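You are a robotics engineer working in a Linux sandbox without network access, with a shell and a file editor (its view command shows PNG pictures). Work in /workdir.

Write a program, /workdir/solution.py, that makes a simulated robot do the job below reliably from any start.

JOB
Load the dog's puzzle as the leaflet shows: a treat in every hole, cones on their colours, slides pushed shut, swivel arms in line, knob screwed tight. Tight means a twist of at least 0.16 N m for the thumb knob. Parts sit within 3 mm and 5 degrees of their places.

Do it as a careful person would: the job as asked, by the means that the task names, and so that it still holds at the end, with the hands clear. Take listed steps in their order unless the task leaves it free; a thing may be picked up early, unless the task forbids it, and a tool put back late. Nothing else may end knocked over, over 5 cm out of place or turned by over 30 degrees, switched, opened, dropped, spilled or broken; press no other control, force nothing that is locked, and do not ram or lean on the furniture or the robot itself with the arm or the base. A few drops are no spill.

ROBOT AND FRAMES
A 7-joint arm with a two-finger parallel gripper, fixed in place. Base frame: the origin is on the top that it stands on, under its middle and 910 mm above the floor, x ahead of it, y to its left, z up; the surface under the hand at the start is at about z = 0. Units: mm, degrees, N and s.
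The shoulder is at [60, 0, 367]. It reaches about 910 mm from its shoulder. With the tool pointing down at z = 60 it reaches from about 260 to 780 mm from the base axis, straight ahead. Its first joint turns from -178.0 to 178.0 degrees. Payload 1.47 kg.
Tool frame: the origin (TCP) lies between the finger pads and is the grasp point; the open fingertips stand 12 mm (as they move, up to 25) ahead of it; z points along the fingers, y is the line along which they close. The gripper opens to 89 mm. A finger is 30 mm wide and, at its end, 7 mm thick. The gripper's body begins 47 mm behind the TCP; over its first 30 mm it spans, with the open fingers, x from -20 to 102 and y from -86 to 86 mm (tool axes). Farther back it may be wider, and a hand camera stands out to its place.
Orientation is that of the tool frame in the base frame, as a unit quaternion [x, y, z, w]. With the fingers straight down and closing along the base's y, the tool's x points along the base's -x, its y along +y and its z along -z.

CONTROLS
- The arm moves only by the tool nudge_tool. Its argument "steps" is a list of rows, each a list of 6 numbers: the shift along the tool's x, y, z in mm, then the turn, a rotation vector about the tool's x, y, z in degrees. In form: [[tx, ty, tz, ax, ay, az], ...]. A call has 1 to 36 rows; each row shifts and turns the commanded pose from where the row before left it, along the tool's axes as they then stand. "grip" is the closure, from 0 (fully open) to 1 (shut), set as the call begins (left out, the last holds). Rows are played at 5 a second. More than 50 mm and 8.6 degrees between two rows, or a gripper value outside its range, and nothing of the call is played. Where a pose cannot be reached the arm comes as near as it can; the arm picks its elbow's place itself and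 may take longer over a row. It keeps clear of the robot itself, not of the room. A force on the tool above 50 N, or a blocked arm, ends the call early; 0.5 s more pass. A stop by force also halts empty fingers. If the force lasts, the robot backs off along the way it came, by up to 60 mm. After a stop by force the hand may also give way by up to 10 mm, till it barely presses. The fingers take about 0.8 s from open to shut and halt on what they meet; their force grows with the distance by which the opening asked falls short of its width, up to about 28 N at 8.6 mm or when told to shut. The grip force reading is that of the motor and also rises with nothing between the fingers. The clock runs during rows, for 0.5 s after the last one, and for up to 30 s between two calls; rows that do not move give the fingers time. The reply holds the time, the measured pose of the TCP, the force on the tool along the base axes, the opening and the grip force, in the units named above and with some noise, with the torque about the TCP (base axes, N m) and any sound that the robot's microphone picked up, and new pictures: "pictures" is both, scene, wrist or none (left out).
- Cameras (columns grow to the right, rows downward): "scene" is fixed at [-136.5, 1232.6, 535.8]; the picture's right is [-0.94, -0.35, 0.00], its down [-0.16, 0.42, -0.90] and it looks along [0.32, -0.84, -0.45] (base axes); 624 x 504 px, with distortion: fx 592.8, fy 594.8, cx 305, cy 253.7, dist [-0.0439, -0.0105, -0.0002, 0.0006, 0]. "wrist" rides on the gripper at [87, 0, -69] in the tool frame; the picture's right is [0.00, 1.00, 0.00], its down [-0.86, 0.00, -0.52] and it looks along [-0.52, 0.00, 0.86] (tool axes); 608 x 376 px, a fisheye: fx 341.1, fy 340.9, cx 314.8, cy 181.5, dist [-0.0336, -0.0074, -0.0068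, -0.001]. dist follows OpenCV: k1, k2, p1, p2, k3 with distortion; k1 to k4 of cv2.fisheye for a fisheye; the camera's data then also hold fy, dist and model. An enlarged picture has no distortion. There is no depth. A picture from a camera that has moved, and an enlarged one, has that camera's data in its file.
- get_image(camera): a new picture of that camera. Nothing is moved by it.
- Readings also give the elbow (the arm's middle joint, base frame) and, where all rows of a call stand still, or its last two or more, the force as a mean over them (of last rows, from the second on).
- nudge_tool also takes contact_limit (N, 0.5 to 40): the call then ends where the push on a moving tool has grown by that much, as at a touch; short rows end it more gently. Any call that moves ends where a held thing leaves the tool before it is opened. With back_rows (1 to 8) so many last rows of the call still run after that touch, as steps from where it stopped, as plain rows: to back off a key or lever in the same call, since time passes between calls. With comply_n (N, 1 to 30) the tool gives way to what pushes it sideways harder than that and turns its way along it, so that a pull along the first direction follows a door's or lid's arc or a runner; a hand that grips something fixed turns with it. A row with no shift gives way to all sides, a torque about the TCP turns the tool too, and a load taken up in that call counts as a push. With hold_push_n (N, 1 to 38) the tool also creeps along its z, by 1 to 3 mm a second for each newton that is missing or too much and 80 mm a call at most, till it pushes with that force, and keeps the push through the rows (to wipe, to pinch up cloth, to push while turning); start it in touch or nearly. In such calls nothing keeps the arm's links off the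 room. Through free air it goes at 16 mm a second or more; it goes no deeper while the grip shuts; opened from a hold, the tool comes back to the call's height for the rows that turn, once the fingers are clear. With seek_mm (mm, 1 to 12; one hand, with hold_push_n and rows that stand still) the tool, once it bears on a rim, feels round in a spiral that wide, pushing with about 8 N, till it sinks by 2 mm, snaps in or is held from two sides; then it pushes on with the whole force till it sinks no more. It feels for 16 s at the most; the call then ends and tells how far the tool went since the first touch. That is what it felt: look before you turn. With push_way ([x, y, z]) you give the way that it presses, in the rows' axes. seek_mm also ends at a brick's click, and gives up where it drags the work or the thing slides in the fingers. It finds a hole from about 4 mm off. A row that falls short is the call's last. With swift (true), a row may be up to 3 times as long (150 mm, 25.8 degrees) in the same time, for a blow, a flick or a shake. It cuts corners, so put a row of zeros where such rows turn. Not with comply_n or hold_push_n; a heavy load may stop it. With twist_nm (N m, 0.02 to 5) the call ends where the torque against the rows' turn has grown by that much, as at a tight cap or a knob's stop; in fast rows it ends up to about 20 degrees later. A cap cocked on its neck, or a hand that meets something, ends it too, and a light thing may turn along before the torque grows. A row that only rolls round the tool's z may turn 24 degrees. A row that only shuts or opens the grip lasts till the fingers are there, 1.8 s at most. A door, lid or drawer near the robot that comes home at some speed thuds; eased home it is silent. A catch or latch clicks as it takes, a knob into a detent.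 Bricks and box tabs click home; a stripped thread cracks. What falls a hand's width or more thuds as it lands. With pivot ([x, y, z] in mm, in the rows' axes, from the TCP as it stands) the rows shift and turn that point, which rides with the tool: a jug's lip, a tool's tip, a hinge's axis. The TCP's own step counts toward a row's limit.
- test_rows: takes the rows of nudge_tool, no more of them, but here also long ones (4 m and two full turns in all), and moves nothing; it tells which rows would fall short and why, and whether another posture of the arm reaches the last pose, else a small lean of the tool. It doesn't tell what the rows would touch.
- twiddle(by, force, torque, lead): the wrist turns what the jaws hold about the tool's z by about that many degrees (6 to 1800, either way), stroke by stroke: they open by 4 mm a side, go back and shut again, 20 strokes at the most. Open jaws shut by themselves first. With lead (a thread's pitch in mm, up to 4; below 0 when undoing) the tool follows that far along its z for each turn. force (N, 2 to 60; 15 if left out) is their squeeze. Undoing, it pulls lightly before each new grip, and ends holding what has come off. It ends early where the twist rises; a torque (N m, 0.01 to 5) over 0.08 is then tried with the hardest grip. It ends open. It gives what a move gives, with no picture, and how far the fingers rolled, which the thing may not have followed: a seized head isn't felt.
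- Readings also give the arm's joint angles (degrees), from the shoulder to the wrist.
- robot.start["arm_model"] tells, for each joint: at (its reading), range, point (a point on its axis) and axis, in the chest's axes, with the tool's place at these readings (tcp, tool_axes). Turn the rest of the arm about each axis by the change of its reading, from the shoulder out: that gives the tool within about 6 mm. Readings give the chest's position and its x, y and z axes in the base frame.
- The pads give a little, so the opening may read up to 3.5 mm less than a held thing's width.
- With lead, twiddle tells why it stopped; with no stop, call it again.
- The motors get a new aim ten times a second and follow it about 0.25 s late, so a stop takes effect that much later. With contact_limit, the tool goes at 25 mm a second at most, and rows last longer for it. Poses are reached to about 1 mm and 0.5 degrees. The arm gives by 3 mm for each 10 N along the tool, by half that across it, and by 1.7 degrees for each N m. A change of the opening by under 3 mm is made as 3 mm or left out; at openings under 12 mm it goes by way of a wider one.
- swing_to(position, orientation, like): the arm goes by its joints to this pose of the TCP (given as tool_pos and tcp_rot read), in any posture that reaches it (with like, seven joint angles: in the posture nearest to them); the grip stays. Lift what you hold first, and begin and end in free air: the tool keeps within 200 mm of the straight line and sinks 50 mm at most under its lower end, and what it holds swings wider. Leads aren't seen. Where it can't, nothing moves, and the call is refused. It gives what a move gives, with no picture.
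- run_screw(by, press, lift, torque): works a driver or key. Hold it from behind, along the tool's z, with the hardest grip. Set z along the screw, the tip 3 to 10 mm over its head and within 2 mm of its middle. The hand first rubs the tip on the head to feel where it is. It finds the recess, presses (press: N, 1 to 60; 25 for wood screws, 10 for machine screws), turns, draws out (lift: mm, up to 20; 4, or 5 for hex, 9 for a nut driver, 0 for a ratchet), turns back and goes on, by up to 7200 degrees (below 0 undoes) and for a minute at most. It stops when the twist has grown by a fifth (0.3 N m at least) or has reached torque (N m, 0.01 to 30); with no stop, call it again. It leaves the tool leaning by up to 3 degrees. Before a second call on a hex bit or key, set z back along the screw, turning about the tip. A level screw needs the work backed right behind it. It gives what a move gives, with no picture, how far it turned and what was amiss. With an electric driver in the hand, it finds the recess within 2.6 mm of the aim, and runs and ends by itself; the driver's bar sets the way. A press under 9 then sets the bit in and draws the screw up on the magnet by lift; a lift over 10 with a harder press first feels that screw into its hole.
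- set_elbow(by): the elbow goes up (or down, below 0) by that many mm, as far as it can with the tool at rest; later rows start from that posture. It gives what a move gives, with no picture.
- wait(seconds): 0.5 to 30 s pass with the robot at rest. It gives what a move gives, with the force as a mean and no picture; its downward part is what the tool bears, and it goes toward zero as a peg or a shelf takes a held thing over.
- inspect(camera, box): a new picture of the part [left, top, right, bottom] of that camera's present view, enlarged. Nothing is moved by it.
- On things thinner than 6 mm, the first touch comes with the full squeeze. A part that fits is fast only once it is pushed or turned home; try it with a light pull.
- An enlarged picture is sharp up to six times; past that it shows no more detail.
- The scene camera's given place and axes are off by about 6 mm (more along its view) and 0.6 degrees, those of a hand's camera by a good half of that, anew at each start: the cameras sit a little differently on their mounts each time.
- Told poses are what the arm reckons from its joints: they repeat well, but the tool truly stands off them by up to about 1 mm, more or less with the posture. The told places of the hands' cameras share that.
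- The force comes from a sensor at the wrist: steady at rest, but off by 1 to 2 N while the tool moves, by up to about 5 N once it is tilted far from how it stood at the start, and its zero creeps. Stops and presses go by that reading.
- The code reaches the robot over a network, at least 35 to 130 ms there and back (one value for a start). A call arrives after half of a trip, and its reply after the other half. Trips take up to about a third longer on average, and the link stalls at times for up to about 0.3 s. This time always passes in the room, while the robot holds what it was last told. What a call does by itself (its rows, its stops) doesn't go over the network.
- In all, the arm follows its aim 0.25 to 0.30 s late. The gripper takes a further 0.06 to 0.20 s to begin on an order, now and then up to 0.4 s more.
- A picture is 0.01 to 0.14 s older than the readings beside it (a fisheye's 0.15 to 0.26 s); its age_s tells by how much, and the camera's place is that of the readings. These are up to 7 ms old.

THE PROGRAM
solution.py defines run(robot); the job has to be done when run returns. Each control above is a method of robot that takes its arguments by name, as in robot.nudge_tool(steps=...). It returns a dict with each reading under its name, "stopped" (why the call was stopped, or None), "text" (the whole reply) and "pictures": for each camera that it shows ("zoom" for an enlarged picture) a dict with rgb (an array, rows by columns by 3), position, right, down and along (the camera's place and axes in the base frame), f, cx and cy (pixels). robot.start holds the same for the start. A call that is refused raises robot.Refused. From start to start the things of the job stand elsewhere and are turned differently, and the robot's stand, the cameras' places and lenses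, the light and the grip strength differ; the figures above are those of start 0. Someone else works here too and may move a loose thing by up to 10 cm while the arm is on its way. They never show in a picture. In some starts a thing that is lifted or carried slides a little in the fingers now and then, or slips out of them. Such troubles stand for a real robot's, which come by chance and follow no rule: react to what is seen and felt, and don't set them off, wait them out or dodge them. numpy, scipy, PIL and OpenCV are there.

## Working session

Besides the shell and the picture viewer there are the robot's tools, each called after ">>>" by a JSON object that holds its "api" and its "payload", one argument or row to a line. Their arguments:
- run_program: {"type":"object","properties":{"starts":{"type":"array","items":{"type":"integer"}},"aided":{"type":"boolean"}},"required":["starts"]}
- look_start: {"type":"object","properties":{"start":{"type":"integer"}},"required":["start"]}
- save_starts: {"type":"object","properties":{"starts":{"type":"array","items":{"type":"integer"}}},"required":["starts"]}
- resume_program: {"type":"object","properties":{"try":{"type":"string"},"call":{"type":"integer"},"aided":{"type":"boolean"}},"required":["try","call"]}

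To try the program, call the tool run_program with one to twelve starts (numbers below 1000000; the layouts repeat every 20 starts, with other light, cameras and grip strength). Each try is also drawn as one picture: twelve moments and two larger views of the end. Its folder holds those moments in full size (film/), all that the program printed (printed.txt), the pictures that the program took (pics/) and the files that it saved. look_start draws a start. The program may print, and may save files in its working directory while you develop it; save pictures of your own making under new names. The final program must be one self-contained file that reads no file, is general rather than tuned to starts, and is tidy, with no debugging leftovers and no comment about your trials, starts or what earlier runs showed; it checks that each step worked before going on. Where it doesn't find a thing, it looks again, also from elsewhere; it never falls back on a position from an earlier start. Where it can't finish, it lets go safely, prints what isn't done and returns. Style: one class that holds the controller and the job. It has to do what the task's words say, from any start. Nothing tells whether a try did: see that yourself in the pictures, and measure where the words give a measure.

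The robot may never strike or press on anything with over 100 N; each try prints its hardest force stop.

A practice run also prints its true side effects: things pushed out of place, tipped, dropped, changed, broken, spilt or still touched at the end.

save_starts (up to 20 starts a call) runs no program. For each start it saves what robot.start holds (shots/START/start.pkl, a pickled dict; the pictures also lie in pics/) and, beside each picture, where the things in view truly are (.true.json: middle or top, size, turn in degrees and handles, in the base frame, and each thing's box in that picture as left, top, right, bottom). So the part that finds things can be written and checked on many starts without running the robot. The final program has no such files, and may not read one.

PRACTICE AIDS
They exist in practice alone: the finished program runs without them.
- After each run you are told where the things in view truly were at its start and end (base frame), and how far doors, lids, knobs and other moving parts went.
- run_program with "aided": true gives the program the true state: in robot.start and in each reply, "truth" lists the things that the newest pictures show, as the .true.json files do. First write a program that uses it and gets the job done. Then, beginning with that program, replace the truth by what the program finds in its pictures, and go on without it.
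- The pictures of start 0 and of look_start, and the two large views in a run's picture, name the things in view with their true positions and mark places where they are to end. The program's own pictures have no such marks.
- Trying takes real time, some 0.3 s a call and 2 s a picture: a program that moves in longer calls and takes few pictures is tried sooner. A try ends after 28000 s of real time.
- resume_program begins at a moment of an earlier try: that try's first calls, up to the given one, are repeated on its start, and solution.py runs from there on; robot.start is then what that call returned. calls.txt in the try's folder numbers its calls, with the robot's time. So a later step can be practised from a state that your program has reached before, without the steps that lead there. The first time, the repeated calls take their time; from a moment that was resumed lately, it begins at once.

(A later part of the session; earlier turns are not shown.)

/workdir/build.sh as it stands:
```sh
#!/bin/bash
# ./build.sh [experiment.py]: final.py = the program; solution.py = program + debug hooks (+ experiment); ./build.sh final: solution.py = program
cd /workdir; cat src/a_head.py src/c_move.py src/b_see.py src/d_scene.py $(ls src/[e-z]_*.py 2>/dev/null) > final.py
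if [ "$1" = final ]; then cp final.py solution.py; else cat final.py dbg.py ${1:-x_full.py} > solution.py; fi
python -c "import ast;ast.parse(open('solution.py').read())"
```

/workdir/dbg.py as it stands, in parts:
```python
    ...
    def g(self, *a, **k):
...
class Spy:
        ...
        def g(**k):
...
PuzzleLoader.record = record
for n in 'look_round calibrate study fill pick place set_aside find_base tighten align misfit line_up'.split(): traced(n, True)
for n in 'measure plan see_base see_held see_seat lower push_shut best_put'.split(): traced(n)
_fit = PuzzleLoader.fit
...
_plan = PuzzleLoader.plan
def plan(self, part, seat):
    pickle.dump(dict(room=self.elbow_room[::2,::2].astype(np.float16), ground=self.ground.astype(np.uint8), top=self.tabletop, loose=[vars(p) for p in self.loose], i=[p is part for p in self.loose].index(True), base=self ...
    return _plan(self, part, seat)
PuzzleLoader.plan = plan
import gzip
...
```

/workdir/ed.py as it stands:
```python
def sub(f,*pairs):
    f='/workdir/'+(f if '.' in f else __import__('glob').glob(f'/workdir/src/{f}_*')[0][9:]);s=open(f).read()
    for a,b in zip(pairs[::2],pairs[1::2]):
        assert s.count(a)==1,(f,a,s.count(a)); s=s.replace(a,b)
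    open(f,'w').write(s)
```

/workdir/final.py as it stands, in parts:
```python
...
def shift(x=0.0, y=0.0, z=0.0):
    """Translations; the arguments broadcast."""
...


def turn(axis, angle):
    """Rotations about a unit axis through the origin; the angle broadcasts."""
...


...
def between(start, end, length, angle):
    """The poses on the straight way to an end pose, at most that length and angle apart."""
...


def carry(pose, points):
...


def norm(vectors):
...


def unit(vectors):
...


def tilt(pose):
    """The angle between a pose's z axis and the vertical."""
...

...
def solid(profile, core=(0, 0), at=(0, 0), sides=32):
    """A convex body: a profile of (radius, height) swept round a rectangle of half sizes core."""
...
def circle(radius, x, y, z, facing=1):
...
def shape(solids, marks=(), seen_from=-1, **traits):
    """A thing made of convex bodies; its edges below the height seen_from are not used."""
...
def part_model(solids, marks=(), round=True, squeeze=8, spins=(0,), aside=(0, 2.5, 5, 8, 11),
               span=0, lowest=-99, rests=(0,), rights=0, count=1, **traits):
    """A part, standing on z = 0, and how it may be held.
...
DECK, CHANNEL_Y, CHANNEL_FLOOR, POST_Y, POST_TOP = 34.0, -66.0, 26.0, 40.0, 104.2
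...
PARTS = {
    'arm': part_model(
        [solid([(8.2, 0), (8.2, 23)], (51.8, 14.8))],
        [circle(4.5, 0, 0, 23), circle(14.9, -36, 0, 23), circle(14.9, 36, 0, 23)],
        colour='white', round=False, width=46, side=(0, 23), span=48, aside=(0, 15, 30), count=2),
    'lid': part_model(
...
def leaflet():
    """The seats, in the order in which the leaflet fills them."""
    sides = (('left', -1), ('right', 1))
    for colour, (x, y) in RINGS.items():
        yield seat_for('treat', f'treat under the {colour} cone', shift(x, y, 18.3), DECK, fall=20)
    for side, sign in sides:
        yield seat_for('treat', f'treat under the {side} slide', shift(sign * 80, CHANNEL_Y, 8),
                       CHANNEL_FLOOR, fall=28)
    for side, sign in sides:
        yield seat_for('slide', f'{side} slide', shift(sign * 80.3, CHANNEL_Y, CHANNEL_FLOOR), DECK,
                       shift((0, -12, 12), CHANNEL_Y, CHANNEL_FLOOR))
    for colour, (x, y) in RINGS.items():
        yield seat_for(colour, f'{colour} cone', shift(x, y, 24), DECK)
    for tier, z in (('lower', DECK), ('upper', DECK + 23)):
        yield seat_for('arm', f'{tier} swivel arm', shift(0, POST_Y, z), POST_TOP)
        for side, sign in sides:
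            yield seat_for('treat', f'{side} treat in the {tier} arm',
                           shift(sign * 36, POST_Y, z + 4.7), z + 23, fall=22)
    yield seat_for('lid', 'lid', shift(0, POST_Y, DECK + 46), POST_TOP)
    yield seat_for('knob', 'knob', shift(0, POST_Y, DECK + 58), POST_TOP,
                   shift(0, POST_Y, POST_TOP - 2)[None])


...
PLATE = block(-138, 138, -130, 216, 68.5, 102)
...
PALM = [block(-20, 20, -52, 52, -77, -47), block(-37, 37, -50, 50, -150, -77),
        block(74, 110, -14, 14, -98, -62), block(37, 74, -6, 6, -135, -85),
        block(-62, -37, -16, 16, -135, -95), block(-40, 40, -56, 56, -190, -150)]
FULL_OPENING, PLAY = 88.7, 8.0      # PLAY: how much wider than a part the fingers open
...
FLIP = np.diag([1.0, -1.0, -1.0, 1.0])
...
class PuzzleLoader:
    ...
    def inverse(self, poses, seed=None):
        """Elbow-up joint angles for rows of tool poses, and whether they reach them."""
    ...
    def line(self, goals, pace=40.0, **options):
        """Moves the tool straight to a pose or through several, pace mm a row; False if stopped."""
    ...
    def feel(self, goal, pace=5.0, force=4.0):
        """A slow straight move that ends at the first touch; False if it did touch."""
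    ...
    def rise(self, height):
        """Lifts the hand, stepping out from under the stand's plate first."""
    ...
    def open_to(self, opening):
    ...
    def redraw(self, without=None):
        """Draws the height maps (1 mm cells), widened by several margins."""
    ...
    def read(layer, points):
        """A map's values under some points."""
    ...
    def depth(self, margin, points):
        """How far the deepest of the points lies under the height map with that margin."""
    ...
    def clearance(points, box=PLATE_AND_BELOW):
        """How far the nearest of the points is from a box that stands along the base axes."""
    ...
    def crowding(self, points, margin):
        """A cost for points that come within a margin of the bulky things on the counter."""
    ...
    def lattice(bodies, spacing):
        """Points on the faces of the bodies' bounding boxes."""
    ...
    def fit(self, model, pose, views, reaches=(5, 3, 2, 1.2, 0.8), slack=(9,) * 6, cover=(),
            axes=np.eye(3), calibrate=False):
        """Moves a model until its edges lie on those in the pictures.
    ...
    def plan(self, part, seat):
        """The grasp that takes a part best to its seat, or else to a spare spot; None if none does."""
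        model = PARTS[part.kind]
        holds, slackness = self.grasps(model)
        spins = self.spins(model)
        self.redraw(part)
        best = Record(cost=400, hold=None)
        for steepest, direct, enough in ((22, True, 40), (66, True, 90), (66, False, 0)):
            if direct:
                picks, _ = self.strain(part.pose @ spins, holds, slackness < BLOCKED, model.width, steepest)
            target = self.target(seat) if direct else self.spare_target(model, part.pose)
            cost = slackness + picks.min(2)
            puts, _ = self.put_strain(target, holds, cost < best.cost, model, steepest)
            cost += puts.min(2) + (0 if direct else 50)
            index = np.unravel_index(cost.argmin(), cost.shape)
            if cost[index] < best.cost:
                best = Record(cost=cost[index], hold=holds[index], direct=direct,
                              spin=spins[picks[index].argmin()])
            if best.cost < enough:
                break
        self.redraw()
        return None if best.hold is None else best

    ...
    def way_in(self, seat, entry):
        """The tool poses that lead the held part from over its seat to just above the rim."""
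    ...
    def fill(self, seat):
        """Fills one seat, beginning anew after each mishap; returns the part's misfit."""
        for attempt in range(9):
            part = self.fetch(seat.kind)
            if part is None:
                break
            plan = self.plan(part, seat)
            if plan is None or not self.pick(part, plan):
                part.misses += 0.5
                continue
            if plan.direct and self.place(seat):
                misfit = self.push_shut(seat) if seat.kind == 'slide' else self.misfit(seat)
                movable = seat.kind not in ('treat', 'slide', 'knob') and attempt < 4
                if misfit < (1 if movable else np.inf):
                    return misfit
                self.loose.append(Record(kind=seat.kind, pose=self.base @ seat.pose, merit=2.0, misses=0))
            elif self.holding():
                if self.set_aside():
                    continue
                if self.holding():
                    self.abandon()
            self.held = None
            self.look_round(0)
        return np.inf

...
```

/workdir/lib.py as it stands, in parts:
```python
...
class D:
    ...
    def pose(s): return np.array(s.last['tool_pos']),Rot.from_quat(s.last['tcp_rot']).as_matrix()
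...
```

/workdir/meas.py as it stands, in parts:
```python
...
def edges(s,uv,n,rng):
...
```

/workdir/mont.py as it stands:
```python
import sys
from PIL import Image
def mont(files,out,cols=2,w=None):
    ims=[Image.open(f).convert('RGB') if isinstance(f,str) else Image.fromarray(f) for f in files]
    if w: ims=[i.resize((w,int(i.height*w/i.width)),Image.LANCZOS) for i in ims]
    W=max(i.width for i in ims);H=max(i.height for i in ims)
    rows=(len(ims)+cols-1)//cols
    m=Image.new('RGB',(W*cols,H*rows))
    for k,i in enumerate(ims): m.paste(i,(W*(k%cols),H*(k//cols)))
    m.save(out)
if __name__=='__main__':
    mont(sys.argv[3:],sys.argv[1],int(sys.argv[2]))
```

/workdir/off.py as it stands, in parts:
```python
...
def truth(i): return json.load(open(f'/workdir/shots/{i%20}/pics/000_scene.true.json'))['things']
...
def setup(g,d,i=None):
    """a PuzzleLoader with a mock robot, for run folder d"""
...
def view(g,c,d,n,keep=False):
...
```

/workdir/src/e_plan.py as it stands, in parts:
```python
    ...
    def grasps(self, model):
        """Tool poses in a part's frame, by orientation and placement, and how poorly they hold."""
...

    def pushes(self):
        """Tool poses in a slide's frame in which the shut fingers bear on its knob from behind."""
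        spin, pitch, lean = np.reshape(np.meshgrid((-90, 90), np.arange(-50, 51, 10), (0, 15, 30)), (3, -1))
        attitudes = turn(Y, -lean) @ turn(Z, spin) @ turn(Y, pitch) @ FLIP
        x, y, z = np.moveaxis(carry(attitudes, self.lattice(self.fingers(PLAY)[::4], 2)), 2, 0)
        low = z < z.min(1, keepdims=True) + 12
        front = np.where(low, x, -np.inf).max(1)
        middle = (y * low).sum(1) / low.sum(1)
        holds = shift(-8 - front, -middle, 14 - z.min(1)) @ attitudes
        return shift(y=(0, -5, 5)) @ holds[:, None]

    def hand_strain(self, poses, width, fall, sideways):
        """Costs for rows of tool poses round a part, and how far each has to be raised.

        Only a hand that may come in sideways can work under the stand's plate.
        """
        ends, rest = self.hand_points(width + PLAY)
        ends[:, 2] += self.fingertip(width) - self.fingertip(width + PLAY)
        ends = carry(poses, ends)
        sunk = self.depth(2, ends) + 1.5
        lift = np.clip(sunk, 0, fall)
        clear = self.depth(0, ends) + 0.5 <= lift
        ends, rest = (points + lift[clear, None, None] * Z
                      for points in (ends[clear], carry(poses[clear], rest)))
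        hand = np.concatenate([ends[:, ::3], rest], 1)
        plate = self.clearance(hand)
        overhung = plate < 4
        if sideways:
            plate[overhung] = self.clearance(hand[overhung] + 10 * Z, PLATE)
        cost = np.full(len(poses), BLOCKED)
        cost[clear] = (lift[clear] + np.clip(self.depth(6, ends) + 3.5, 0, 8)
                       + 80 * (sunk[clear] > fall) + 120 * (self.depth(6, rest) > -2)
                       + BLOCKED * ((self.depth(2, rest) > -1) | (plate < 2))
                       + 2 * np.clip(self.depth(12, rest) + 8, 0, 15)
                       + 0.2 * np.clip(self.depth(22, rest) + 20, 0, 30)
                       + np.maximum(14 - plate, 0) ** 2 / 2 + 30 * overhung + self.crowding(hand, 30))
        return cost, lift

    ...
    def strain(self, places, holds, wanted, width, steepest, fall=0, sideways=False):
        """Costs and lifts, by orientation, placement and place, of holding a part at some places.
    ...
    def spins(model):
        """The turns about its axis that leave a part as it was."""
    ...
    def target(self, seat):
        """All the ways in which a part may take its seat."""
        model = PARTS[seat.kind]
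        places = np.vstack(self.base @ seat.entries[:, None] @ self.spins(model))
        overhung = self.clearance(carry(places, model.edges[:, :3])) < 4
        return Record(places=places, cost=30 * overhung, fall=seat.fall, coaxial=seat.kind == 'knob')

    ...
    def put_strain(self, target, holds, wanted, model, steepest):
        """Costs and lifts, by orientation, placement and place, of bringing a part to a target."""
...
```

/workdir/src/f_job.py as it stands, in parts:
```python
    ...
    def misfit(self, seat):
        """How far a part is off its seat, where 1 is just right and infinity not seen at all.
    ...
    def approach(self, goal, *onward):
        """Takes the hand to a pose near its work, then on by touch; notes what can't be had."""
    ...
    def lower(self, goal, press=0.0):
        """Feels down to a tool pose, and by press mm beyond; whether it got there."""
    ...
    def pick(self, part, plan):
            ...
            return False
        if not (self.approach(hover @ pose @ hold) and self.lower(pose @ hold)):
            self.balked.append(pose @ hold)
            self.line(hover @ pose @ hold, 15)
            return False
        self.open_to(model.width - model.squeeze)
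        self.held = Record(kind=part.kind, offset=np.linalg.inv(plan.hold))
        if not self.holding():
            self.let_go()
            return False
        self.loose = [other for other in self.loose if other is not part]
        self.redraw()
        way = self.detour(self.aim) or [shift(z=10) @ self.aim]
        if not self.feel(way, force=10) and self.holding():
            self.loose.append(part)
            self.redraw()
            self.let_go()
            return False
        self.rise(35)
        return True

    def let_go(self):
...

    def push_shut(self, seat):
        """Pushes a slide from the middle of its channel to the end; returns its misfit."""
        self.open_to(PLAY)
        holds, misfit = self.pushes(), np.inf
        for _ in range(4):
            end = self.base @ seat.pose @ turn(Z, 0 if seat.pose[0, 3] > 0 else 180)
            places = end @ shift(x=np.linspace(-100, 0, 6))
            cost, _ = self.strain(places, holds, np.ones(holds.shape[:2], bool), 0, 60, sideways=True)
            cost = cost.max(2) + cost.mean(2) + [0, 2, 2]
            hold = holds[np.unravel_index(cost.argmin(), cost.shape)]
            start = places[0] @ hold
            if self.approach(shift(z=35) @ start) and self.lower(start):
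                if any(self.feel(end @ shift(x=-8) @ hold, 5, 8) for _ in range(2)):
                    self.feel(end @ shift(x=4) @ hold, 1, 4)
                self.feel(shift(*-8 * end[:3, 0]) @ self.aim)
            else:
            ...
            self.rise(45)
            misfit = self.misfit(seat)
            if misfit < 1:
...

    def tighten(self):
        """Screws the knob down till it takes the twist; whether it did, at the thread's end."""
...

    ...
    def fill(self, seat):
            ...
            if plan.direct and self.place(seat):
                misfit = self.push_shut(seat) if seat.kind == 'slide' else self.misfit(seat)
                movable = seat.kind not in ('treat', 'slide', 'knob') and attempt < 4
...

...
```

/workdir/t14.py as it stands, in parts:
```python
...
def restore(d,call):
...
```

```bash
cd /workdir; python - <<'E'
from ed import sub
s=open('src/e_plan.py').read()
a=s.index('    def pushes');b=s.index('    def hand_strain')
s=s[:a]+'''    def pushes(self):
        """Tool poses in a slide's frame in which the nearly shut fingers meet its knob squarely."""
        bearing, lean, spin = np.reshape(np.mgrid[60:301:30, 0:51:10, 0:360:15], (3, -1))
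        attitudes = turn(Z, bearing) @ turn(Y, lean) @ turn(Z, spin) @ FLIP
        attitudes = attitudes[(lean > 0) | (bearing == 180)]
        fingers = self.fingers(PLAY)
        x, y, z = np.moveaxis(carry(attitudes, self.lattice(fingers[0:2] + fingers[4:6], 2)), 2, 0)
        low, high = (np.where(z < z.min(1, keepdims=True) + band, x, -np.inf) for band in (7, 10.5))
        nose = low > low.max(1, keepdims=True) - 1
        holds = shift(-8 - low.max(1), -(y * nose).sum(1) / nose.sum(1), 16.5 - z.min(1)) @ attitudes
        return holds[high.max(1) - low.max(1) < 2.5]

'''+s[b:]
s+='''
    def best_push(self, start, end):
        """The tool poses at which to begin and to end pushing a slide between two of its poses."""
        places = between(start @ shift(x=-12), end, 10, 90)
        holds = self.pushes()[:, None]
        cost = self.strain(places, holds, np.ones((len(holds), 1), bool), 0, 60, sideways=True)[0][:, 0]
        hold = holds[(cost.max(1) + cost.mean(1)).argmin(), 0]
        return start @ shift(x=-6) @ hold, end @ hold
'''
open('src/e_plan.py','w').write(s)
s=open('src/f_job.py').read()
a=s.index('    def push_shut');b=s.index('    def tighten')
s=s[:a]+'''    def push_shut(self, seat, entry):
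        """Pushes a slide from where it was set down to the end of its channel, till it is seen there."""
        self.open_to(PLAY)
        run = carry(np.linalg.inv(self.base @ seat.pose), entry[None, :3, 3])[0, 0]
        for _ in range(4):
            home = self.base @ seat.pose @ turn(Z, 0 if run < 0 else 180)
            start, end = self.best_push(home @ shift(x=-abs(run)), home)
            ahead = home[:3, 0]
            if self.approach(shift(z=30) @ start) and self.lower(start):
                if any(self.feel(shift(*-8 * ahead) @ end, 5, 8) for _ in range(2)):
                    self.feel(shift(*4 * ahead) @ end, 1, 4)
                self.feel(shift(*-8 * ahead) @ self.aim)
            else:
                self.balked.append(start)
            self.rise(45)
            if self.misfit(seat) < 1:
                return

'''+s[b:]
open('src/f_job.py','w').write(s)
sub('f',"misfit = self.push_shut(seat) if seat.kind == 'slide' else self.misfit(seat)","misfit = self.misfit(seat)",
'''                    self.let_go()
                    return True
            self.line(shift(z=max''','''                    self.let_go()
                    if seat.kind == 'slide':
                        self.push_shut(seat, entry)
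                    return True
            self.line(shift(z=max''')
sub('a',"shift((0, -12, 12), CHANNEL_Y, CHANNEL_FLOOR))","shift(sign * np.array([15, 0, -15]), CHANNEL_Y, CHANNEL_FLOOR))")
sub('e','''        return Record(places=places, cost=30 * overhung, fall''','''        onward = norm(places[:, :3, 3] - (self.base @ seat.pose)[:3, 3])
        return Record(places=places, cost=30 * overhung + (onward - onward.min()) / 3,
                      fall''')
E
./build.sh; cat > t27.py <<'E'
from t14 import *
c,part,seat=restore('runs/015_start8',302);c.balked=[]
S=list(leaflet())
def fine(c,pose,op):
    return c.clearance(carry(pose,c.lattice(c.fingers(op)+PALM,2)),PLATE)
print(len(c.pushes()))
for lay in (8,4,3,2,18,11,19,15,9,0):
    b=[x for x in truth(lay) if 'base' in x['name']][0]
    if lay!=8: c.base=shift(*b['centre'][:2])@turn(Z,b['yaw']);c.elbow_room[:]=500;c.loose=[part];c.ground[:]=0
    holds=c.pushes()[:,None]
    for k in (6,7):
        seat=S[k];c.seated=S[:k];c.redraw();t=time.time()
        end = c.base @ seat.pose @ turn(Z, 0 if seat.pose[0, 3] > 0 else 180)
        places = between(end@shift(x=-65-12), end, 10, 90)
        cost = c.strain(places, holds, np.ones(holds.shape[:2], bool), 0, 60, sideways=True)[0][:,0]
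        cost = cost.max(1) + cost.mean(1);i=cost.argmin();h=holds[i,0]
        print(lay,k,'push %.0f %.1fs'%(cost.min(),time.time()-t),h[:3,3].round(),h[:3,2],h[:3,1],'plate %.1f'%min(fine(c,q@h,8) for q in places),c.inverse(places@h)[0][:,3].max().round())
E
python t27.py 2>&1 | sed 's/np.float64//g;s/np.int64//g;s/array//g'
```

```text
619
8 6 push 17 1.4s [-18. -16.  46.] [-0.17  0.3  -0.94] [ 0.94 -0.22 -0.24] plate 25.7 173.0
8 7 push 146 1.2s [-20.  14.  45.] [-0.25 -0.43 -0.87] [ 0.64  0.6  -0.48] plate 2.6 167.0
4 6 push 8 1.8s [-22.  -5.  46.] [-0.17  0.3  -0.94] [-0.71 -0.69 -0.09] plate 54.3 169.0
4 7 push 10 1.6s [-25.  10.  46.] [-0.   -0.34 -0.94] [-0.71 -0.66  0.24] plate 27.1 169.0
3 6 push 9 1.7s [-18. -16.  46.] [-0.17  0.3  -0.94] [ 0.94 -0.22 -0.24] plate 13.1 156.0
3 7 push 22 1.1s [-25.  14.  44.] [ 0.09 -0.15 -0.98] [0.96 0.26 0.04] plate 9.3 172.0
2 6 push 15 1.4s [-18. -16.  46.] [-0.17  0.3  -0.94] [ 0.94 -0.22 -0.24] plate 36.0 172.0
2 7 push 22 1.3s [-27.   0.  45.] [ 0.25 -0.43 -0.87] [-0.19  0.85 -0.48] plate 14.8 171.0
18 6 push 22 1.2s [-18. -17.  47.] [-0.25  0.43 -0.87] [ 0.81 -0.4  -0.43] plate 31.5 169.0
18 7 push 27 1.2s [-20.  14.  45.] [-0.25 -0.43 -0.87] [-0.64 -0.6   0.48] plate 28.0 171.0
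11 6 push 12 1.5s [-18. -16.  46.] [-0.17  0.3  -0.94] [ 0.94 -0.22 -0.24] plate 48.4 171.0
11 7 push 22 1.4s [-27.   0.  45.] [ 0.25 -0.43 -0.87] [-0.19  0.85 -0.48] plate 26.3 169.0
19 6 push 14 1.4s [-18. -16.  46.] [-0.17  0.3  -0.94] [ 0.94 -0.22 -0.24] plate 38.4 172.0
19 7 push 22 1.3s [-27.   0.  45.] [ 0.25 -0.43 -0.87] [-0.19  0.85 -0.48] plate 19.3 169.0
15 6 push 20 1.3s [-20.  -3.  46.] [-0.25  0.43 -0.87] [-0.87 -0.5   0.  ] plate 36.7 169.0
15 7 push 20 1.3s [-18.   2.  47.] [-0.25 -0.43 -0.87] [ 0.06 -0.9   0.43] plate 33.0 169.0
9 6 push 10 1.6s [-18. -16.  46.] [-0.17  0.3  -0.94] [ 0.94 -0.22 -0.24] plate 48.0 169.0
9 7 push 19 1.5s [-25.  12.  45.] [-0.   -0.34 -0.94] [ 0.26 -0.91  0.33] plate 38.5 173.0
0 6 push 2 1.8s [-25.  -5.  44.] [-0.09  0.15 -0.98] [-0.5  -0.86 -0.09] plate 28.4 168.0
0 7 push 9 1.8s [-28.   0.  46.] [ 0.17 -0.3  -0.94] [ 0.28  0.93 -0.24] plate 29.9 166.0
```

```bash
cd /workdir; python - <<'E'
from ed import sub
s=open('src/e_plan.py').read()
a=s.index('    def pushes');b=s.index('    def hand_strain')
s=s[:a]+'''    def pushes(self):
        """Tool poses in a slide's frame in which the nearly shut fingers meet its knob squarely."""
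        bearing, lean, spin = np.reshape(np.mgrid[60:301:30, 0:51:10, 0:360:15], (3, -1))
        attitudes = turn(Z, bearing) @ turn(Y, lean) @ turn(Z, spin) @ FLIP
        attitudes = attitudes[(lean > 0) | (bearing == 180)]
        fingers = self.fingers(PLAY)
        x, y, z = np.moveaxis(carry(attitudes, self.lattice(fingers[0:2] + fingers[4:6], 2)), 2, 0)
        holds = []
        for height in (16.5, 13.5, 10):
            up = height - z.min(1)
            low, high = (np.where(z + up[:, None] < top, x, -np.inf) for top in (23.5, 27))
            nose = low > low.max(1, keepdims=True) - 1
            poses = shift(-8 - low.max(1), -(y * nose).sum(1) / nose.sum(1), up) @ attitudes
            holds.append(poses[high.max(1) - low.max(1) < 2.5])
        return np.vstack(holds)

'''+s[b:]
open('src/e_plan.py','w').write(s)
sub('e',"def hand_strain(self, poses, width, fall, sideways):","def hand_strain(self, poses, width, fall, sideways):",
"self.clearance(hand[overhung] + 10 * Z, PLATE)","self.clearance(hand[overhung] + min(fall, 8) * Z, PLATE)")
E
./build.sh; sed -i 's/for lay in (8,4,3,2,18,11,19,15,9,0)/for lay in (8,3,2)/' t27.py; python t27.py 2>&1 | sed 's/np.float64//g;s/np.int64//g;s/array//g'
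cat > t29.py <<'E'
from t14 import *
c,part,seat=restore('runs/015_start8',302);c.balked=[]
S=list(leaflet())
def fine(c,pose,op):
    return c.clearance(carry(pose,c.lattice(c.fingers(op)+PALM,2)),PLATE)
m=PARTS['treat'];holds,sl=c.grasps(m)
for lay in (8,3):
    b=[x for x in truth(lay) if 'base' in x['name']][0]
    if lay!=8: c.base=shift(*b['centre'][:2])@turn(Z,b['yaw']);c.elbow_room[:]=500;c.loose=[part];c.ground[:]=0
    seat=S[5];c.seated=S[:5];c.held=None;c.redraw(part);T=c.target(seat)
    cost,lift=c.put_strain(T,holds,sl<1e4,m,66);tot=cost+sl[...,None]
    picks,_=c.strain(part.pose@c.spins(m),holds,sl<1e4,m.width,66)
    for o in np.argsort(tot.min((1,2)))[:6]:
        j,k=np.unravel_index(tot[o].argmin(),tot[o].shape);e=shift(z=lift[o,j,k])@T.places[k];g=e@holds[o,j]
        c.held=Record(kind='treat',offset=np.linalg.inv(holds[o,j]));c.state=dict(c.state,gripper_width=21.2);w=c.way_in(seat,e)
        print(lay,'tot %.0f sl %.0f pick %.0f lean %.0f lift %.1f'%(tot[o,j,k],sl[o,j],picks[o,j].min(),180-tilt(g),lift[o,j,k]),(np.linalg.inv(c.base)@g)[:3,2],[(q-g)[:3,3].round() for q in w],'plate',[round(fine(c,q,21),1) for q in w],round(fine(c,g,29),1),c.inverse(g[None])[0][0,3].round())
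E
python t29.py 2>&1 | sed 's/np.float64//g;s/np.int64//g;s/array//g'
```

```text
2169
8 6 push 17 4.5s [-23. -19.  43.] [ 0.    0.34 -0.94] [ 0.97 -0.24 -0.09] plate 17.9 172.0
8 7 push 98 3.8s [-25.  16.  43.] [-0.   -0.34 -0.94] [-0.87 -0.47  0.17] plate 4.7 174.0
3 6 push 9 4.8s [-18. -16.  46.] [-0.17  0.3  -0.94] [ 0.94 -0.22 -0.24] plate 13.1 156.0
3 7 push 22 3.6s [-25.  14.  44.] [ 0.09 -0.15 -0.98] [0.96 0.26 0.04] plate 9.3 172.0
2 6 push 15 4.0s [-18. -16.  46.] [-0.17  0.3  -0.94] [ 0.94 -0.22 -0.24] plate 36.0 172.0
2 7 push 21 3.9s [-27.   0.  47.] [ 0.25 -0.43 -0.87] [ 0.06  0.9  -0.43] plate 14.2 171.0
8 tot 184 sl 13 pick 10016 lean 40 lift 26.5 [-0.   -0.64 -0.77] [([ 0.,  0., 18.]), ([0., 0., 3.])] plate [(0.0), (0.4)] 4.3 155.0
8 tot 249 sl 5 pick 10009 lean 30 lift 28.0 [-0.   -0.5  -0.87] [([ 0.,  0., 18.]), ([0., 0., 3.])] plate [(0.0), (0.7)] 4.3 164.0
8 tot 10034 sl 3 pick 10001 lean 10 lift 28.0 [ 0.09  0.15 -0.98] [([ 0.,  0., 18.]), ([0., 0., 3.])] plate [(0.0), (0.0)] 0.0 179.0
8 tot 10034 sl 3 pick 10001 lean 10 lift 28.0 [ 0.09  0.15 -0.98] [([ 0.,  0., 18.]), ([0., 0., 3.])] plate [(0.0), (0.0)] 0.0 179.0
8 tot 10037 sl 3 pick 10004 lean 20 lift 28.0 [ 0.17  0.3  -0.94] [([ 0.,  0., 18.]), ([0., 0., 3.])] plate [(0.0), (0.0)] 0.0 179.0
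8 tot 10037 sl 3 pick 10004 lean 20 lift 28.0 [ 0.17  0.3  -0.94] [([ 0.,  0., 18.]), ([0., 0., 3.])] plate [(0.0), (0.0)] 0.0 179.0
3 tot 83 sl 5 pick 10009 lean 30 lift 25.5 [-0.   -0.5  -0.87] [([ 0.,  0., 18.]), ([0., 0., 3.])] plate [(4.4), (11.9)] 13.4 163.0
3 tot 86 sl 5 pick 87 lean 20 lift 22.6 [-0.   -0.34 -0.94] [([ 6.,  0., 26.]), ([ 6.,  0., 11.]), ([ 0.,  0., 11.]), ([0., 0., 3.])] plate [(7.9), (12.8), (7.2), (9.9)] 11.0 170.0
3 tot 97 sl 8 pick 10016 lean 40 lift 26.5 [ 0.17 -0.62 -0.77] [([ 9.,  0., 22.]), ([9., 0., 7.]), ([0., 0., 7.]), ([0., 0., 3.])] plate [(6.9), (11.4), (4.4), (6.8)] 8.0 152.0
3 tot 102 sl 14 pick 5 lean 20 lift 27.9 [-0.09 -0.33 -0.94] [([ 6.,  0., 18.]), ([6., 0., 3.]), ([0., 0., 3.]), ([0., 0., 3.])] plate [(6.4), (11.4), (5.7), (5.7)] 5.8 172.0
3 tot 141 sl 16 pick 1 lean 10 lift 27.4 [ 0.04 -0.17 -0.98] [([ 0.,  0., 18.]), ([0., 0., 3.])] plate [(6.0), (4.6)] 3.6 175.0
3 tot 142 sl 16 pick 1 lean 10 lift 27.4 [ 0.04 -0.17 -0.98] [([ 0.,  0., 18.]), ([0., 0., 3.])] plate [(6.0), (4.6)] 3.6 175.0
```

```bash
cd /workdir; python - <<'E'
from ed import sub
sub('c','''        return (self.lattice(fingers[0:2] + fingers[4:6], 8),
                self.lattice(''','''        ends = [points for body in fingers[0:2] + fingers[4:6]
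                for points in (body.corners, body.edges[:, :3])]
        return (np.vstack(ends),
                self.lattice(''',
"for height in range(0, 21, 4):","for height in (0, 2, 4, 8, 12, 16):",
"free = (self.clearance(swept, PLATE) > 2.5) & (self.depth(2, swept) < -1.5)","free = (self.clearance(swept, PLATE) > 1.5) & (self.depth(0, swept) < -1.2)",
'''                if norm(offset) < best:
                    best, way = norm(offset), [''','''                if norm(offset) + abs(height - 4) < best:
                    best = norm(offset) + abs(height - 4)
                    way = [''')
sub('e',"hand = np.concatenate([ends[:, ::3], rest], 1)","hand = np.concatenate([ends, rest], 1)",
"self.clearance(hand[overhung] + min(fall, 8) * Z, PLATE)","self.clearance(hand[overhung], PLATE)",
'''        onward = norm(places[:, :3, 3] - (self.base @ seat.pose)[:3, 3])
''','''        onward = norm(places[:, :3, 3] - (self.base @ seat.pose)[:3, 3])
        if seat.fall:                       # under the stand's plate, keep to the well's open side
            outward = unit(places[:, :2, 3] - PLATE.corners[:, :2].mean(0))
            places[overhung] = (shift(*2 * outward.T, seat.fall) @ places)[overhung]
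''',
"+ np.maximum(14 - plate, 0) ** 2 / 2 + 30 * overhung + self.crowding(hand, 30))","+ np.maximum(11 - plate, 0) ** 2 + 15 * overhung + self.crowding(hand, 30))")
sub('f',"max(height - foot, 3)","max(height - foot, 0.5)")
E
./build.sh; python t29.py 2>&1 | sed 's/np.float64//g;s/np.int64//g;s/array//g'; python t27.py 2>&1 | sed 's/np.float64//g;s/np.int64//g;s/array//g'
```

```text
8 tot 105 sl 18 pick 10004 lean 20 lift 5.9 [-0.   -0.34 -0.94] [([  6., -23.,  20.]), ([  6., -23.,   4.]), ([0., 0., 4.]), ([0., 0., 0.])] plate [(8.2), (12.8), (1.6), (2.7)] 5.5 172.0
8 tot 108 sl 13 pick 10009 lean 30 lift 6.3 [-0.   -0.5  -0.87] [([ 17., -17.,  16.]), ([ 17., -17.,   0.]), ([0., 0., 0.]), ([0., 0., 0.])] plate [(13.3), (17.9), (2.1), (2.1)] 5.0 164.0
8 tot 115 sl 4 pick 10016 lean 40 lift 4.0 [-0.   -0.64 -0.77] [([ 0.,  0., 16.]), ([0., 0., 0.])] plate [(0.0), (2.2)] 4.9 155.0
8 tot 10083 sl 4 pick 10049 lean 70 lift 0.0 [ 0.47  0.81 -0.34] [([ 0.,  0., 16.]), ([0., 0., 0.])] plate [(0.0), (0.0)] 0.0 171.0
8 tot 10083 sl 4 pick 10049 lean 70 lift 0.0 [ 0.47  0.81 -0.34] [([ 0.,  0., 16.]), ([0., 0., 0.])] plate [(0.0), (0.0)] 0.0 166.0
8 tot 10098 sl 4 pick 10064 lean 80 lift 0.0 [ 0.49  0.85 -0.17] [([ 0.,  0., 16.]), ([0., 0., 0.])] plate [(0.0), (0.0)] 0.0 159.0
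3 tot 54 sl 5 pick 87 lean 20 lift 19.7 [-0.   -0.34 -0.94] [([ 9.,  0., 28.]), ([ 9.,  0., 13.]), ([ 0.,  0., 13.]), ([0., 0., 1.])] plate [(8.5), (13.5), (5.0), (9.2)] 9.6 170.0
3 tot 57 sl 6 pick 10009 lean 30 lift 19.0 [-0.   -0.5  -0.87] [([ 9.,  0., 29.]), ([ 9.,  0., 14.]), ([ 0.,  0., 14.]), ([0., 0., 2.])] plate [(7.0), (12.1), (4.3), (10.3)] 11.3 163.0
3 tot 82 sl 5 pick 87 lean 20 lift 19.7 [-0.   -0.34 -0.94] [([ 9.,  0., 28.]), ([ 9.,  0., 13.]), ([ 0.,  0., 13.]), ([0., 0., 1.])] plate [(8.5), (13.5), (5.0), (9.2)] 9.6 170.0
3 tot 110 sl 5 pick 10016 lean 40 lift 28.0 [ 0.17 -0.62 -0.77] [([12.,  0., 20.]), ([12.,  0.,  5.]), ([0., 0., 5.]), ([0., 0., 1.])] plate [(7.5), (12.4), (3.1), (5.6)] 5.1 153.0
3 tot 130 sl 16 pick 1 lean 10 lift 27.4 [ 0.04 -0.17 -0.98] [([ 0.,  0., 16.]), ([0., 0., 0.])] plate [(6.4), (4.6)] 3.6 175.0
3 tot 131 sl 16 pick 1 lean 10 lift 27.4 [ 0.04 -0.17 -0.98] [([ 0.,  0., 16.]), ([0., 0., 0.])] plate [(6.4), (4.6)] 3.6 175.0
2169
8 6 push 17 5.8s [-23. -19.  43.] [ 0.    0.34 -0.94] [ 0.97 -0.24 -0.09] plate 17.9 172.0
8 7 push 84 5.0s [-30.  10.  43.] [ 0.17 -0.3  -0.94] [-0.71 -0.69  0.09] plate 6.1 176.0
3 6 push 7 6.3s [-23. -15.  44.] [ 0.    0.17 -0.98] [ 0.97 -0.25 -0.04] plate 9.4 166.0
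3 7 push 12 4.8s [-25.  14.  44.] [ 0.09 -0.15 -0.98] [-0.96 -0.26 -0.04] plate 9.3 172.0
2 6 push 15 5.4s [-18. -16.  46.] [-0.17  0.3  -0.94] [ 0.94 -0.22 -0.24] plate 36.0 172.0
2 7 push 21 5.2s [-27.   0.  47.] [ 0.25 -0.43 -0.87] [ 0.06  0.9  -0.43] plate 14.2 171.0
```

```bash
cd /workdir; python - <<'E'
from ed import sub
sub('e','''    def plan(self, part, seat):
        """The grasp that takes a part best to its seat, or else to a spare spot; None if none does."""
''','''    def plan(self, part, seat, attempt):
        """The grasp that takes a part best to its seat, or else to a spare spot; None if none does.

        The more attempts a seat has taken, the less is expected of a spare spot.
        """
''',"(0 if direct else 50)","(0 if direct else 50 + 50 * min(attempt, 3))")
sub('f',"self.plan(part, seat)","self.plan(part, seat, attempt)")
sub('dbg.py',"def plan(self, part, seat):","def plan(self, part, seat, attempt):","_plan(self, part, seat)\n","_plan(self, part, seat, attempt)\n",
"'look_round calibrate study fill pick place set_aside find_base tighten align misfit line_up'","'look_round calibrate study fill pick place set_aside find_base tighten align misfit line_up push_shut'","lower push_shut best_put","lower best_push best_put")
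E
./build.sh; sed -n 293,335p runs/015_start9/log.txt | cut -c1-190; cat t12.py
```

```text
>fill blue cone @572.1 #387
  >study {kind=blue pose=<[440.2 434.7   2.4] y0.3 t3.0> merit=1.54} @572.1 #387
    leg curved tight 3/16 cost 5 10s -> True <[401.1 368.5 230.6] y-120.0 t10.0>
    measure {kind=blue pose=<[440.2 434.7   2.4] y0.3 t3.0> merit=1.54} [v100,v102] -> 0.47 (1.1)
    measure {kind=blue pose=<[463.9 436.2  28.4] y-0.1 t113.7> merit=1.54} [v102,v104] -> 0.44 (1.0)
    measure {kind=blue pose=<[447.3 456.5  38.5] y69.7 t128.4> merit=1.54} [v104,v106] -> 0.76 (0.9)
  <study -> {kind=blue pose=<[426.  438.7  33.1] y-169.7 t120.2> merit=2.00} (12.0)
  plan {kind=blue pose=<[426.  438.7  33.1] y-169.7 t120.2> merit=2.00} blue cone -> {cost=114.77 hold=<[14.2  0.  -5.3] y180.0 t50.0> direct=False} (2.4)
  >pick {kind=blue pose=<[426.  438.7  33.1] y-169.7 t120.2> merit=2.00} {cost=114.77 hold=<[14.2  0.  -5.3] y180.0 t50.0> direct=False} @645.8 #414
    . #415 nudge_tool g=0.44 [420.0, 403.0, 168.3] F[1.1, 0.4, 0.0] w49.9 0.1N   
    leg curved tight 24/24 cost 233 8s -> True <[427.6 442.7 103.8] y-160.0 t15.7>
    fit pick [v107] 0.44 d[-0.1  1.5 -0.   0.   0.   0. ]
  <pick -> False (0.3)
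  >study {kind=blue pose=<[426.  438.7  33.1] y-169.7 t120.2> merit=2.00} @662.0 #418
    leg curved tight 6/8 cost 11 6s -> True <[370.4 441.9 223.8] y180.0 t10.0>
    leg curved tight 11/14 cost 16 6s -> True <[408.2 508.8 223.8] y120.0 t10.0>
    measure {kind=blue pose=<[426.  438.7  33.1] y-169.7 t120.2> merit=2.00} [v109,v111] -> 0.57 (1.0)
    measure {kind=blue pose=<[426.5 439.5  32.7] y-169.2 t120.2> merit=2.00} [v111,v113] -> 0.70 (0.9)
  <study -> {kind=blue pose=<[425.5 439.5  33.3] y-169.6 t120.0> merit=2.00} (8.1)
  plan {kind=blue pose=<[425.5 439.5  33.3] y-169.6 t120.0> merit=2.00} blue cone -> {cost=114.32 hold=<[10.2  0.  -7.3] y180.0 t50.0> direct=False} (2.4)
  >pick {kind=blue pose=<[425.5 439.5  33.3] y-169.6 t120.0> merit=2.00} {cost=114.32 hold=<[10.2  0.  -7.3] y180.0 t50.0> direct=False} @704.2 #435
    . #436 nudge_tool g=0.44 [440.8, 483.0, 164.4] F[1.0, 0.0, 0.3] w49.9 0.1N   
    fit pick [v114] 0.43 d[ 0.3  0.5 -0.1 -0.   0.   0. ]
  <pick -> False (0.4)
  >study {kind=blue pose=<[425.5 439.5  33.3] y-169.6 t120.0> merit=2.00} @743.4 #442
    leg curved tight 6/6 cost 18 4s -> True <[409.2 442.8 166. ] y180.0 t10.0>
    leg curved tight 15/15 cost 33 6s -> True <[407.8 509.6 224. ] y120.0 t10.0>
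    measure {kind=blue pose=<[425.5 439.5  33.3] y-169.6 t120.0> merit=2.00} [v116,v118] -> 0.57 (1.0)
    measure {kind=blue pose=<[426.5 438.4  32.5] y-167.0 t119.7> merit=2.00} [v118,v120] -> 0.73 (1.0)
  <study -> {kind=blue pose=<[425.3 439.8  34.4] y-169.8 t120.2> merit=2.00} (7.8)
  plan {kind=blue pose=<[425.3 439.8  34.4] y-169.8 t120.2> merit=2.00} blue cone -> {cost=114.33 hold=<[10.2  0.  -5.3] y180.0 t50.0> direct=False} (2.6)
  >pick {kind=blue pose=<[425.3 439.8  34.4] y-169.8 t120.2> merit=2.00} {cost=114.33 hold=<[10.2  0.  -5.3] y180.0 t50.0> direct=False} @782.9 #457
    . #458 nudge_tool g=0.44 [441.3, 482.9, 164.9] F[1.0, 0.2, 0.2] w49.9 0.1N   
    fit pick [v121] 0.48 d[ 0.   0.4 -0.  -0.   0.   0. ]
  <pick -> False (0.4)
  >study {kind=blue pose=<[425.3 439.8  34.4] y-169.8 t120.2> merit=2.00} @822.2 #464
    leg curved tight 6/6 cost 20 4s -> True <[409. 443. 167.] y180.0 t10.0>
    leg curved tight 15/15 cost 34 6s -> True <[407.6 509.8 225. ] y120.0 t10.0>
    measure {kind=blue pose=<[425.3 439.8  34.4] y-169.8 t120.2> merit=2.00} [v123,v125] -> 0.59 (1.0)
    leg curved tight 21/21 cost 49 14s -> True <[402.4 366.3 218. ] y60.0 t35.0>
    measure {kind=blue pose=<[426.4 439.3  32.4] y-169.0 t119.8> merit=2.00} [v125,v127] -> 0.63 (0.9)
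  <study -> {kind=blue pose=<[426.  438.8  32.7] y-169.5 t120.0> merit=2.00} (9.1)
  plan {kind=blue pose=<[426.  438.8  32.7] y-169.5 t120.0> merit=2.00} blue cone -> {cost=114.72 hold=<[10.2  0.  -5.3] y180.0 t50.0> direct=False} (2.4)
"""t12.py run kind n[,n2] ...: free multi-start fit of the nearest loose/held part; found edges green, missed red"""
from off import *
import sys
exec(open('final.py').read());G=globals();ims=[]
for a in sys.argv[1:]:
    r,kind,ns=a.split(':');d='runs/'+(r if '_' in r else f'013_start{r}');c=setup(G,d);V=[view(G,c,d,int(n)) for n in ns.split(',')];m=PARTS[kind];v=V[-1]
    if c.held: v.hand=v.hand[:8];p0=v.tool@c.held.offset
    else:
        P=[p for p in v.s['loose'] if p['kind']==kind];p0=min(P,key=lambda p:norm(c.project(v,carry(p['pose'],m.middle[None]))[0]-np.array(v.rgb.shape[1::-1])/2))['pose']
    p,s=max((c.fit(m,shift(*o)@p0,V,(6,4,3,2,1.2,.8,.6),slack=(9,9,9,20,20,20)) for o in [(0,0,0),(3,0,0),(-3,0,0),(0,3,0),(0,-3,0),(0,0,3),(0,0,-3)]),key=lambda x:x[1])
    print(a,round(s,2),p[:3,3],tilt(p).round(1),gap(p0,p))
    for v in V:
        im=cv2.resize((255*(v.rgb/255.)**.7).astype(np.uint8),None,fx=1,fy=1);e=c.outline(m,p,v,());h=c.find_edges(v,p,e,1.5);ok=h.trust*(abs(h.offset)<.35+.45*h.pixel)
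        for u,o in zip(c.project(v,h.points),ok): cv2.circle(im,(int(u[0]*8),int(u[1]*8)),14,(int(255*(1-o)),int(255*o),255*int(o==0)),-1,cv2.LINE_AA,3)
        cv2.putText(im,f'{r} {v.n} {s:.2f}',(5,25),0,.8,(255,255,0),2);ims.append(im)
sheet('a',ims,min(len(ims),4),375 if len(ims)>3 else 500)
```

```bash
cd /workdir; python t12.py 015_start9:blue:109,111,113 015_start9:blue:114 015_start9:blue:125,127
```

```text
015_start9:blue:109,111,113 0.61 [425.87 439.65  32.93] 120.2 [-0.65  0.18  0.22 -2.01 -0.42  0.78]
015_start9:blue:114 0.49 [428.91 441.24  26.92] 115.5 [ 3.38  1.72 -6.36 -5.01 -5.41  0.7 ]
015_start9:blue:125,127 0.64 [425.95 438.8   32.67] 120.0 [ -0.43  -0.47   0.32 -12.01  -2.01   6.41]
```

View /workdir/pics/a.png

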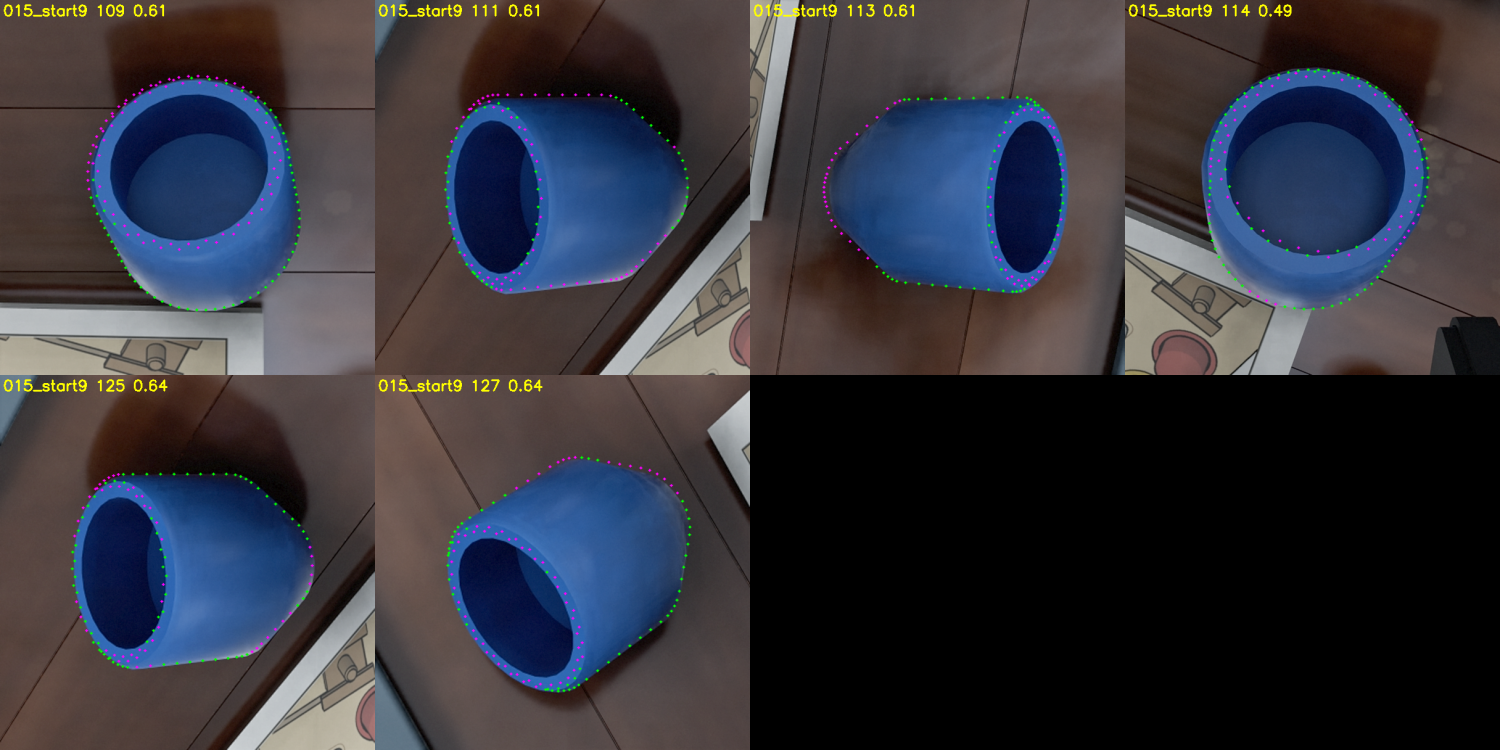

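```bash
cd /workdir; cat > t30.py <<'E'
from off import *
import sys
exec(open('final.py').read());G=globals()
d='runs/015_start9';c=setup(G,d)
sets=[[view(G,c,d,n) for n in ns] for ns in ((109,111,113),(114,),(125,127),(104,106))]
p0=[p for p in sets[0][2].s['loose'] if p['kind']=='blue'][0]['pose']
for prof in ([(19.6,0),(21,1.6)],[(19,0),(20.4,.6),(21,2)]):
 for r in (16,16.5,17,17.5):
  m=part_model([solid(prof+[(21,30),(11,46),(6,50)])],[circle(r,0,0,0,-1)])
  R=[max((c.fit(m,shift(*o)@p0,V,(6,4,3,2,1.2,.8,.6),slack=(9,9,9,20,20,20)) for o in [(0,0,0),(2,0,0),(-2,0,0),(0,0,2),(0,0,-2)]),key=lambda x:x[1]) for V in sets]
  print(prof,r,[(round(s,2),round(tilt(p),1)) for p,s in R],R[0][0][:3,3])
E
python t30.py | sed 's/np.float64//g'
```

```text
[(19.6, 0), (21, 1.6)] 16 [((0.95), (122.6)), ((0.83), (122.6)), ((0.98), (122.5)), ((0.97), (122.5))] [426.1  440.11  34.31]
[(19.6, 0), (21, 1.6)] 16.5 [((0.96), (122.2)), ((0.88), (122.2)), ((0.97), (122.2)), ((0.98), (122.2))] [426.27 440.    33.7 ]
[(19.6, 0), (21, 1.6)] 17 [((0.75), (122.3)), ((0.64), (122.5)), ((0.81), (122.3)), ((0.91), (122.3))] [426.21 440.03  33.8 ]
[(19.6, 0), (21, 1.6)] 17.5 [((0.65), (121.5)), ((0.55), (120.1)), ((0.66), (121.1)), ((0.68), (121.4))] [426.04 439.91  33.55]
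[(19, 0), (20.4, 0.6), (21, 2)] 16 [((0.8), (122.9)), ((0.65), (123.0)), ((0.86), (122.9)), ((0.89), (122.8))] [426.29 440.1   34.27]
[(19, 0), (20.4, 0.6), (21, 2)] 16.5 [((0.83), (122.0)), ((0.83), (121.8)), ((0.85), (122.0)), ((0.86), (122.2))] [426.38 439.92  33.22]
[(19, 0), (20.4, 0.6), (21, 2)] 17 [((0.78), (121.0)), ((0.84), (120.2)), ((0.81), (120.9)), ((0.84), (121.1))] [426.42 439.47  32.62]
[(19, 0), (20.4, 0.6), (21, 2)] 17.5 [((0.68), (120.8)), ((0.64), (119.6)), ((0.76), (120.9)), ((0.78), (121.2))] [425.82 439.68  33.51]
```

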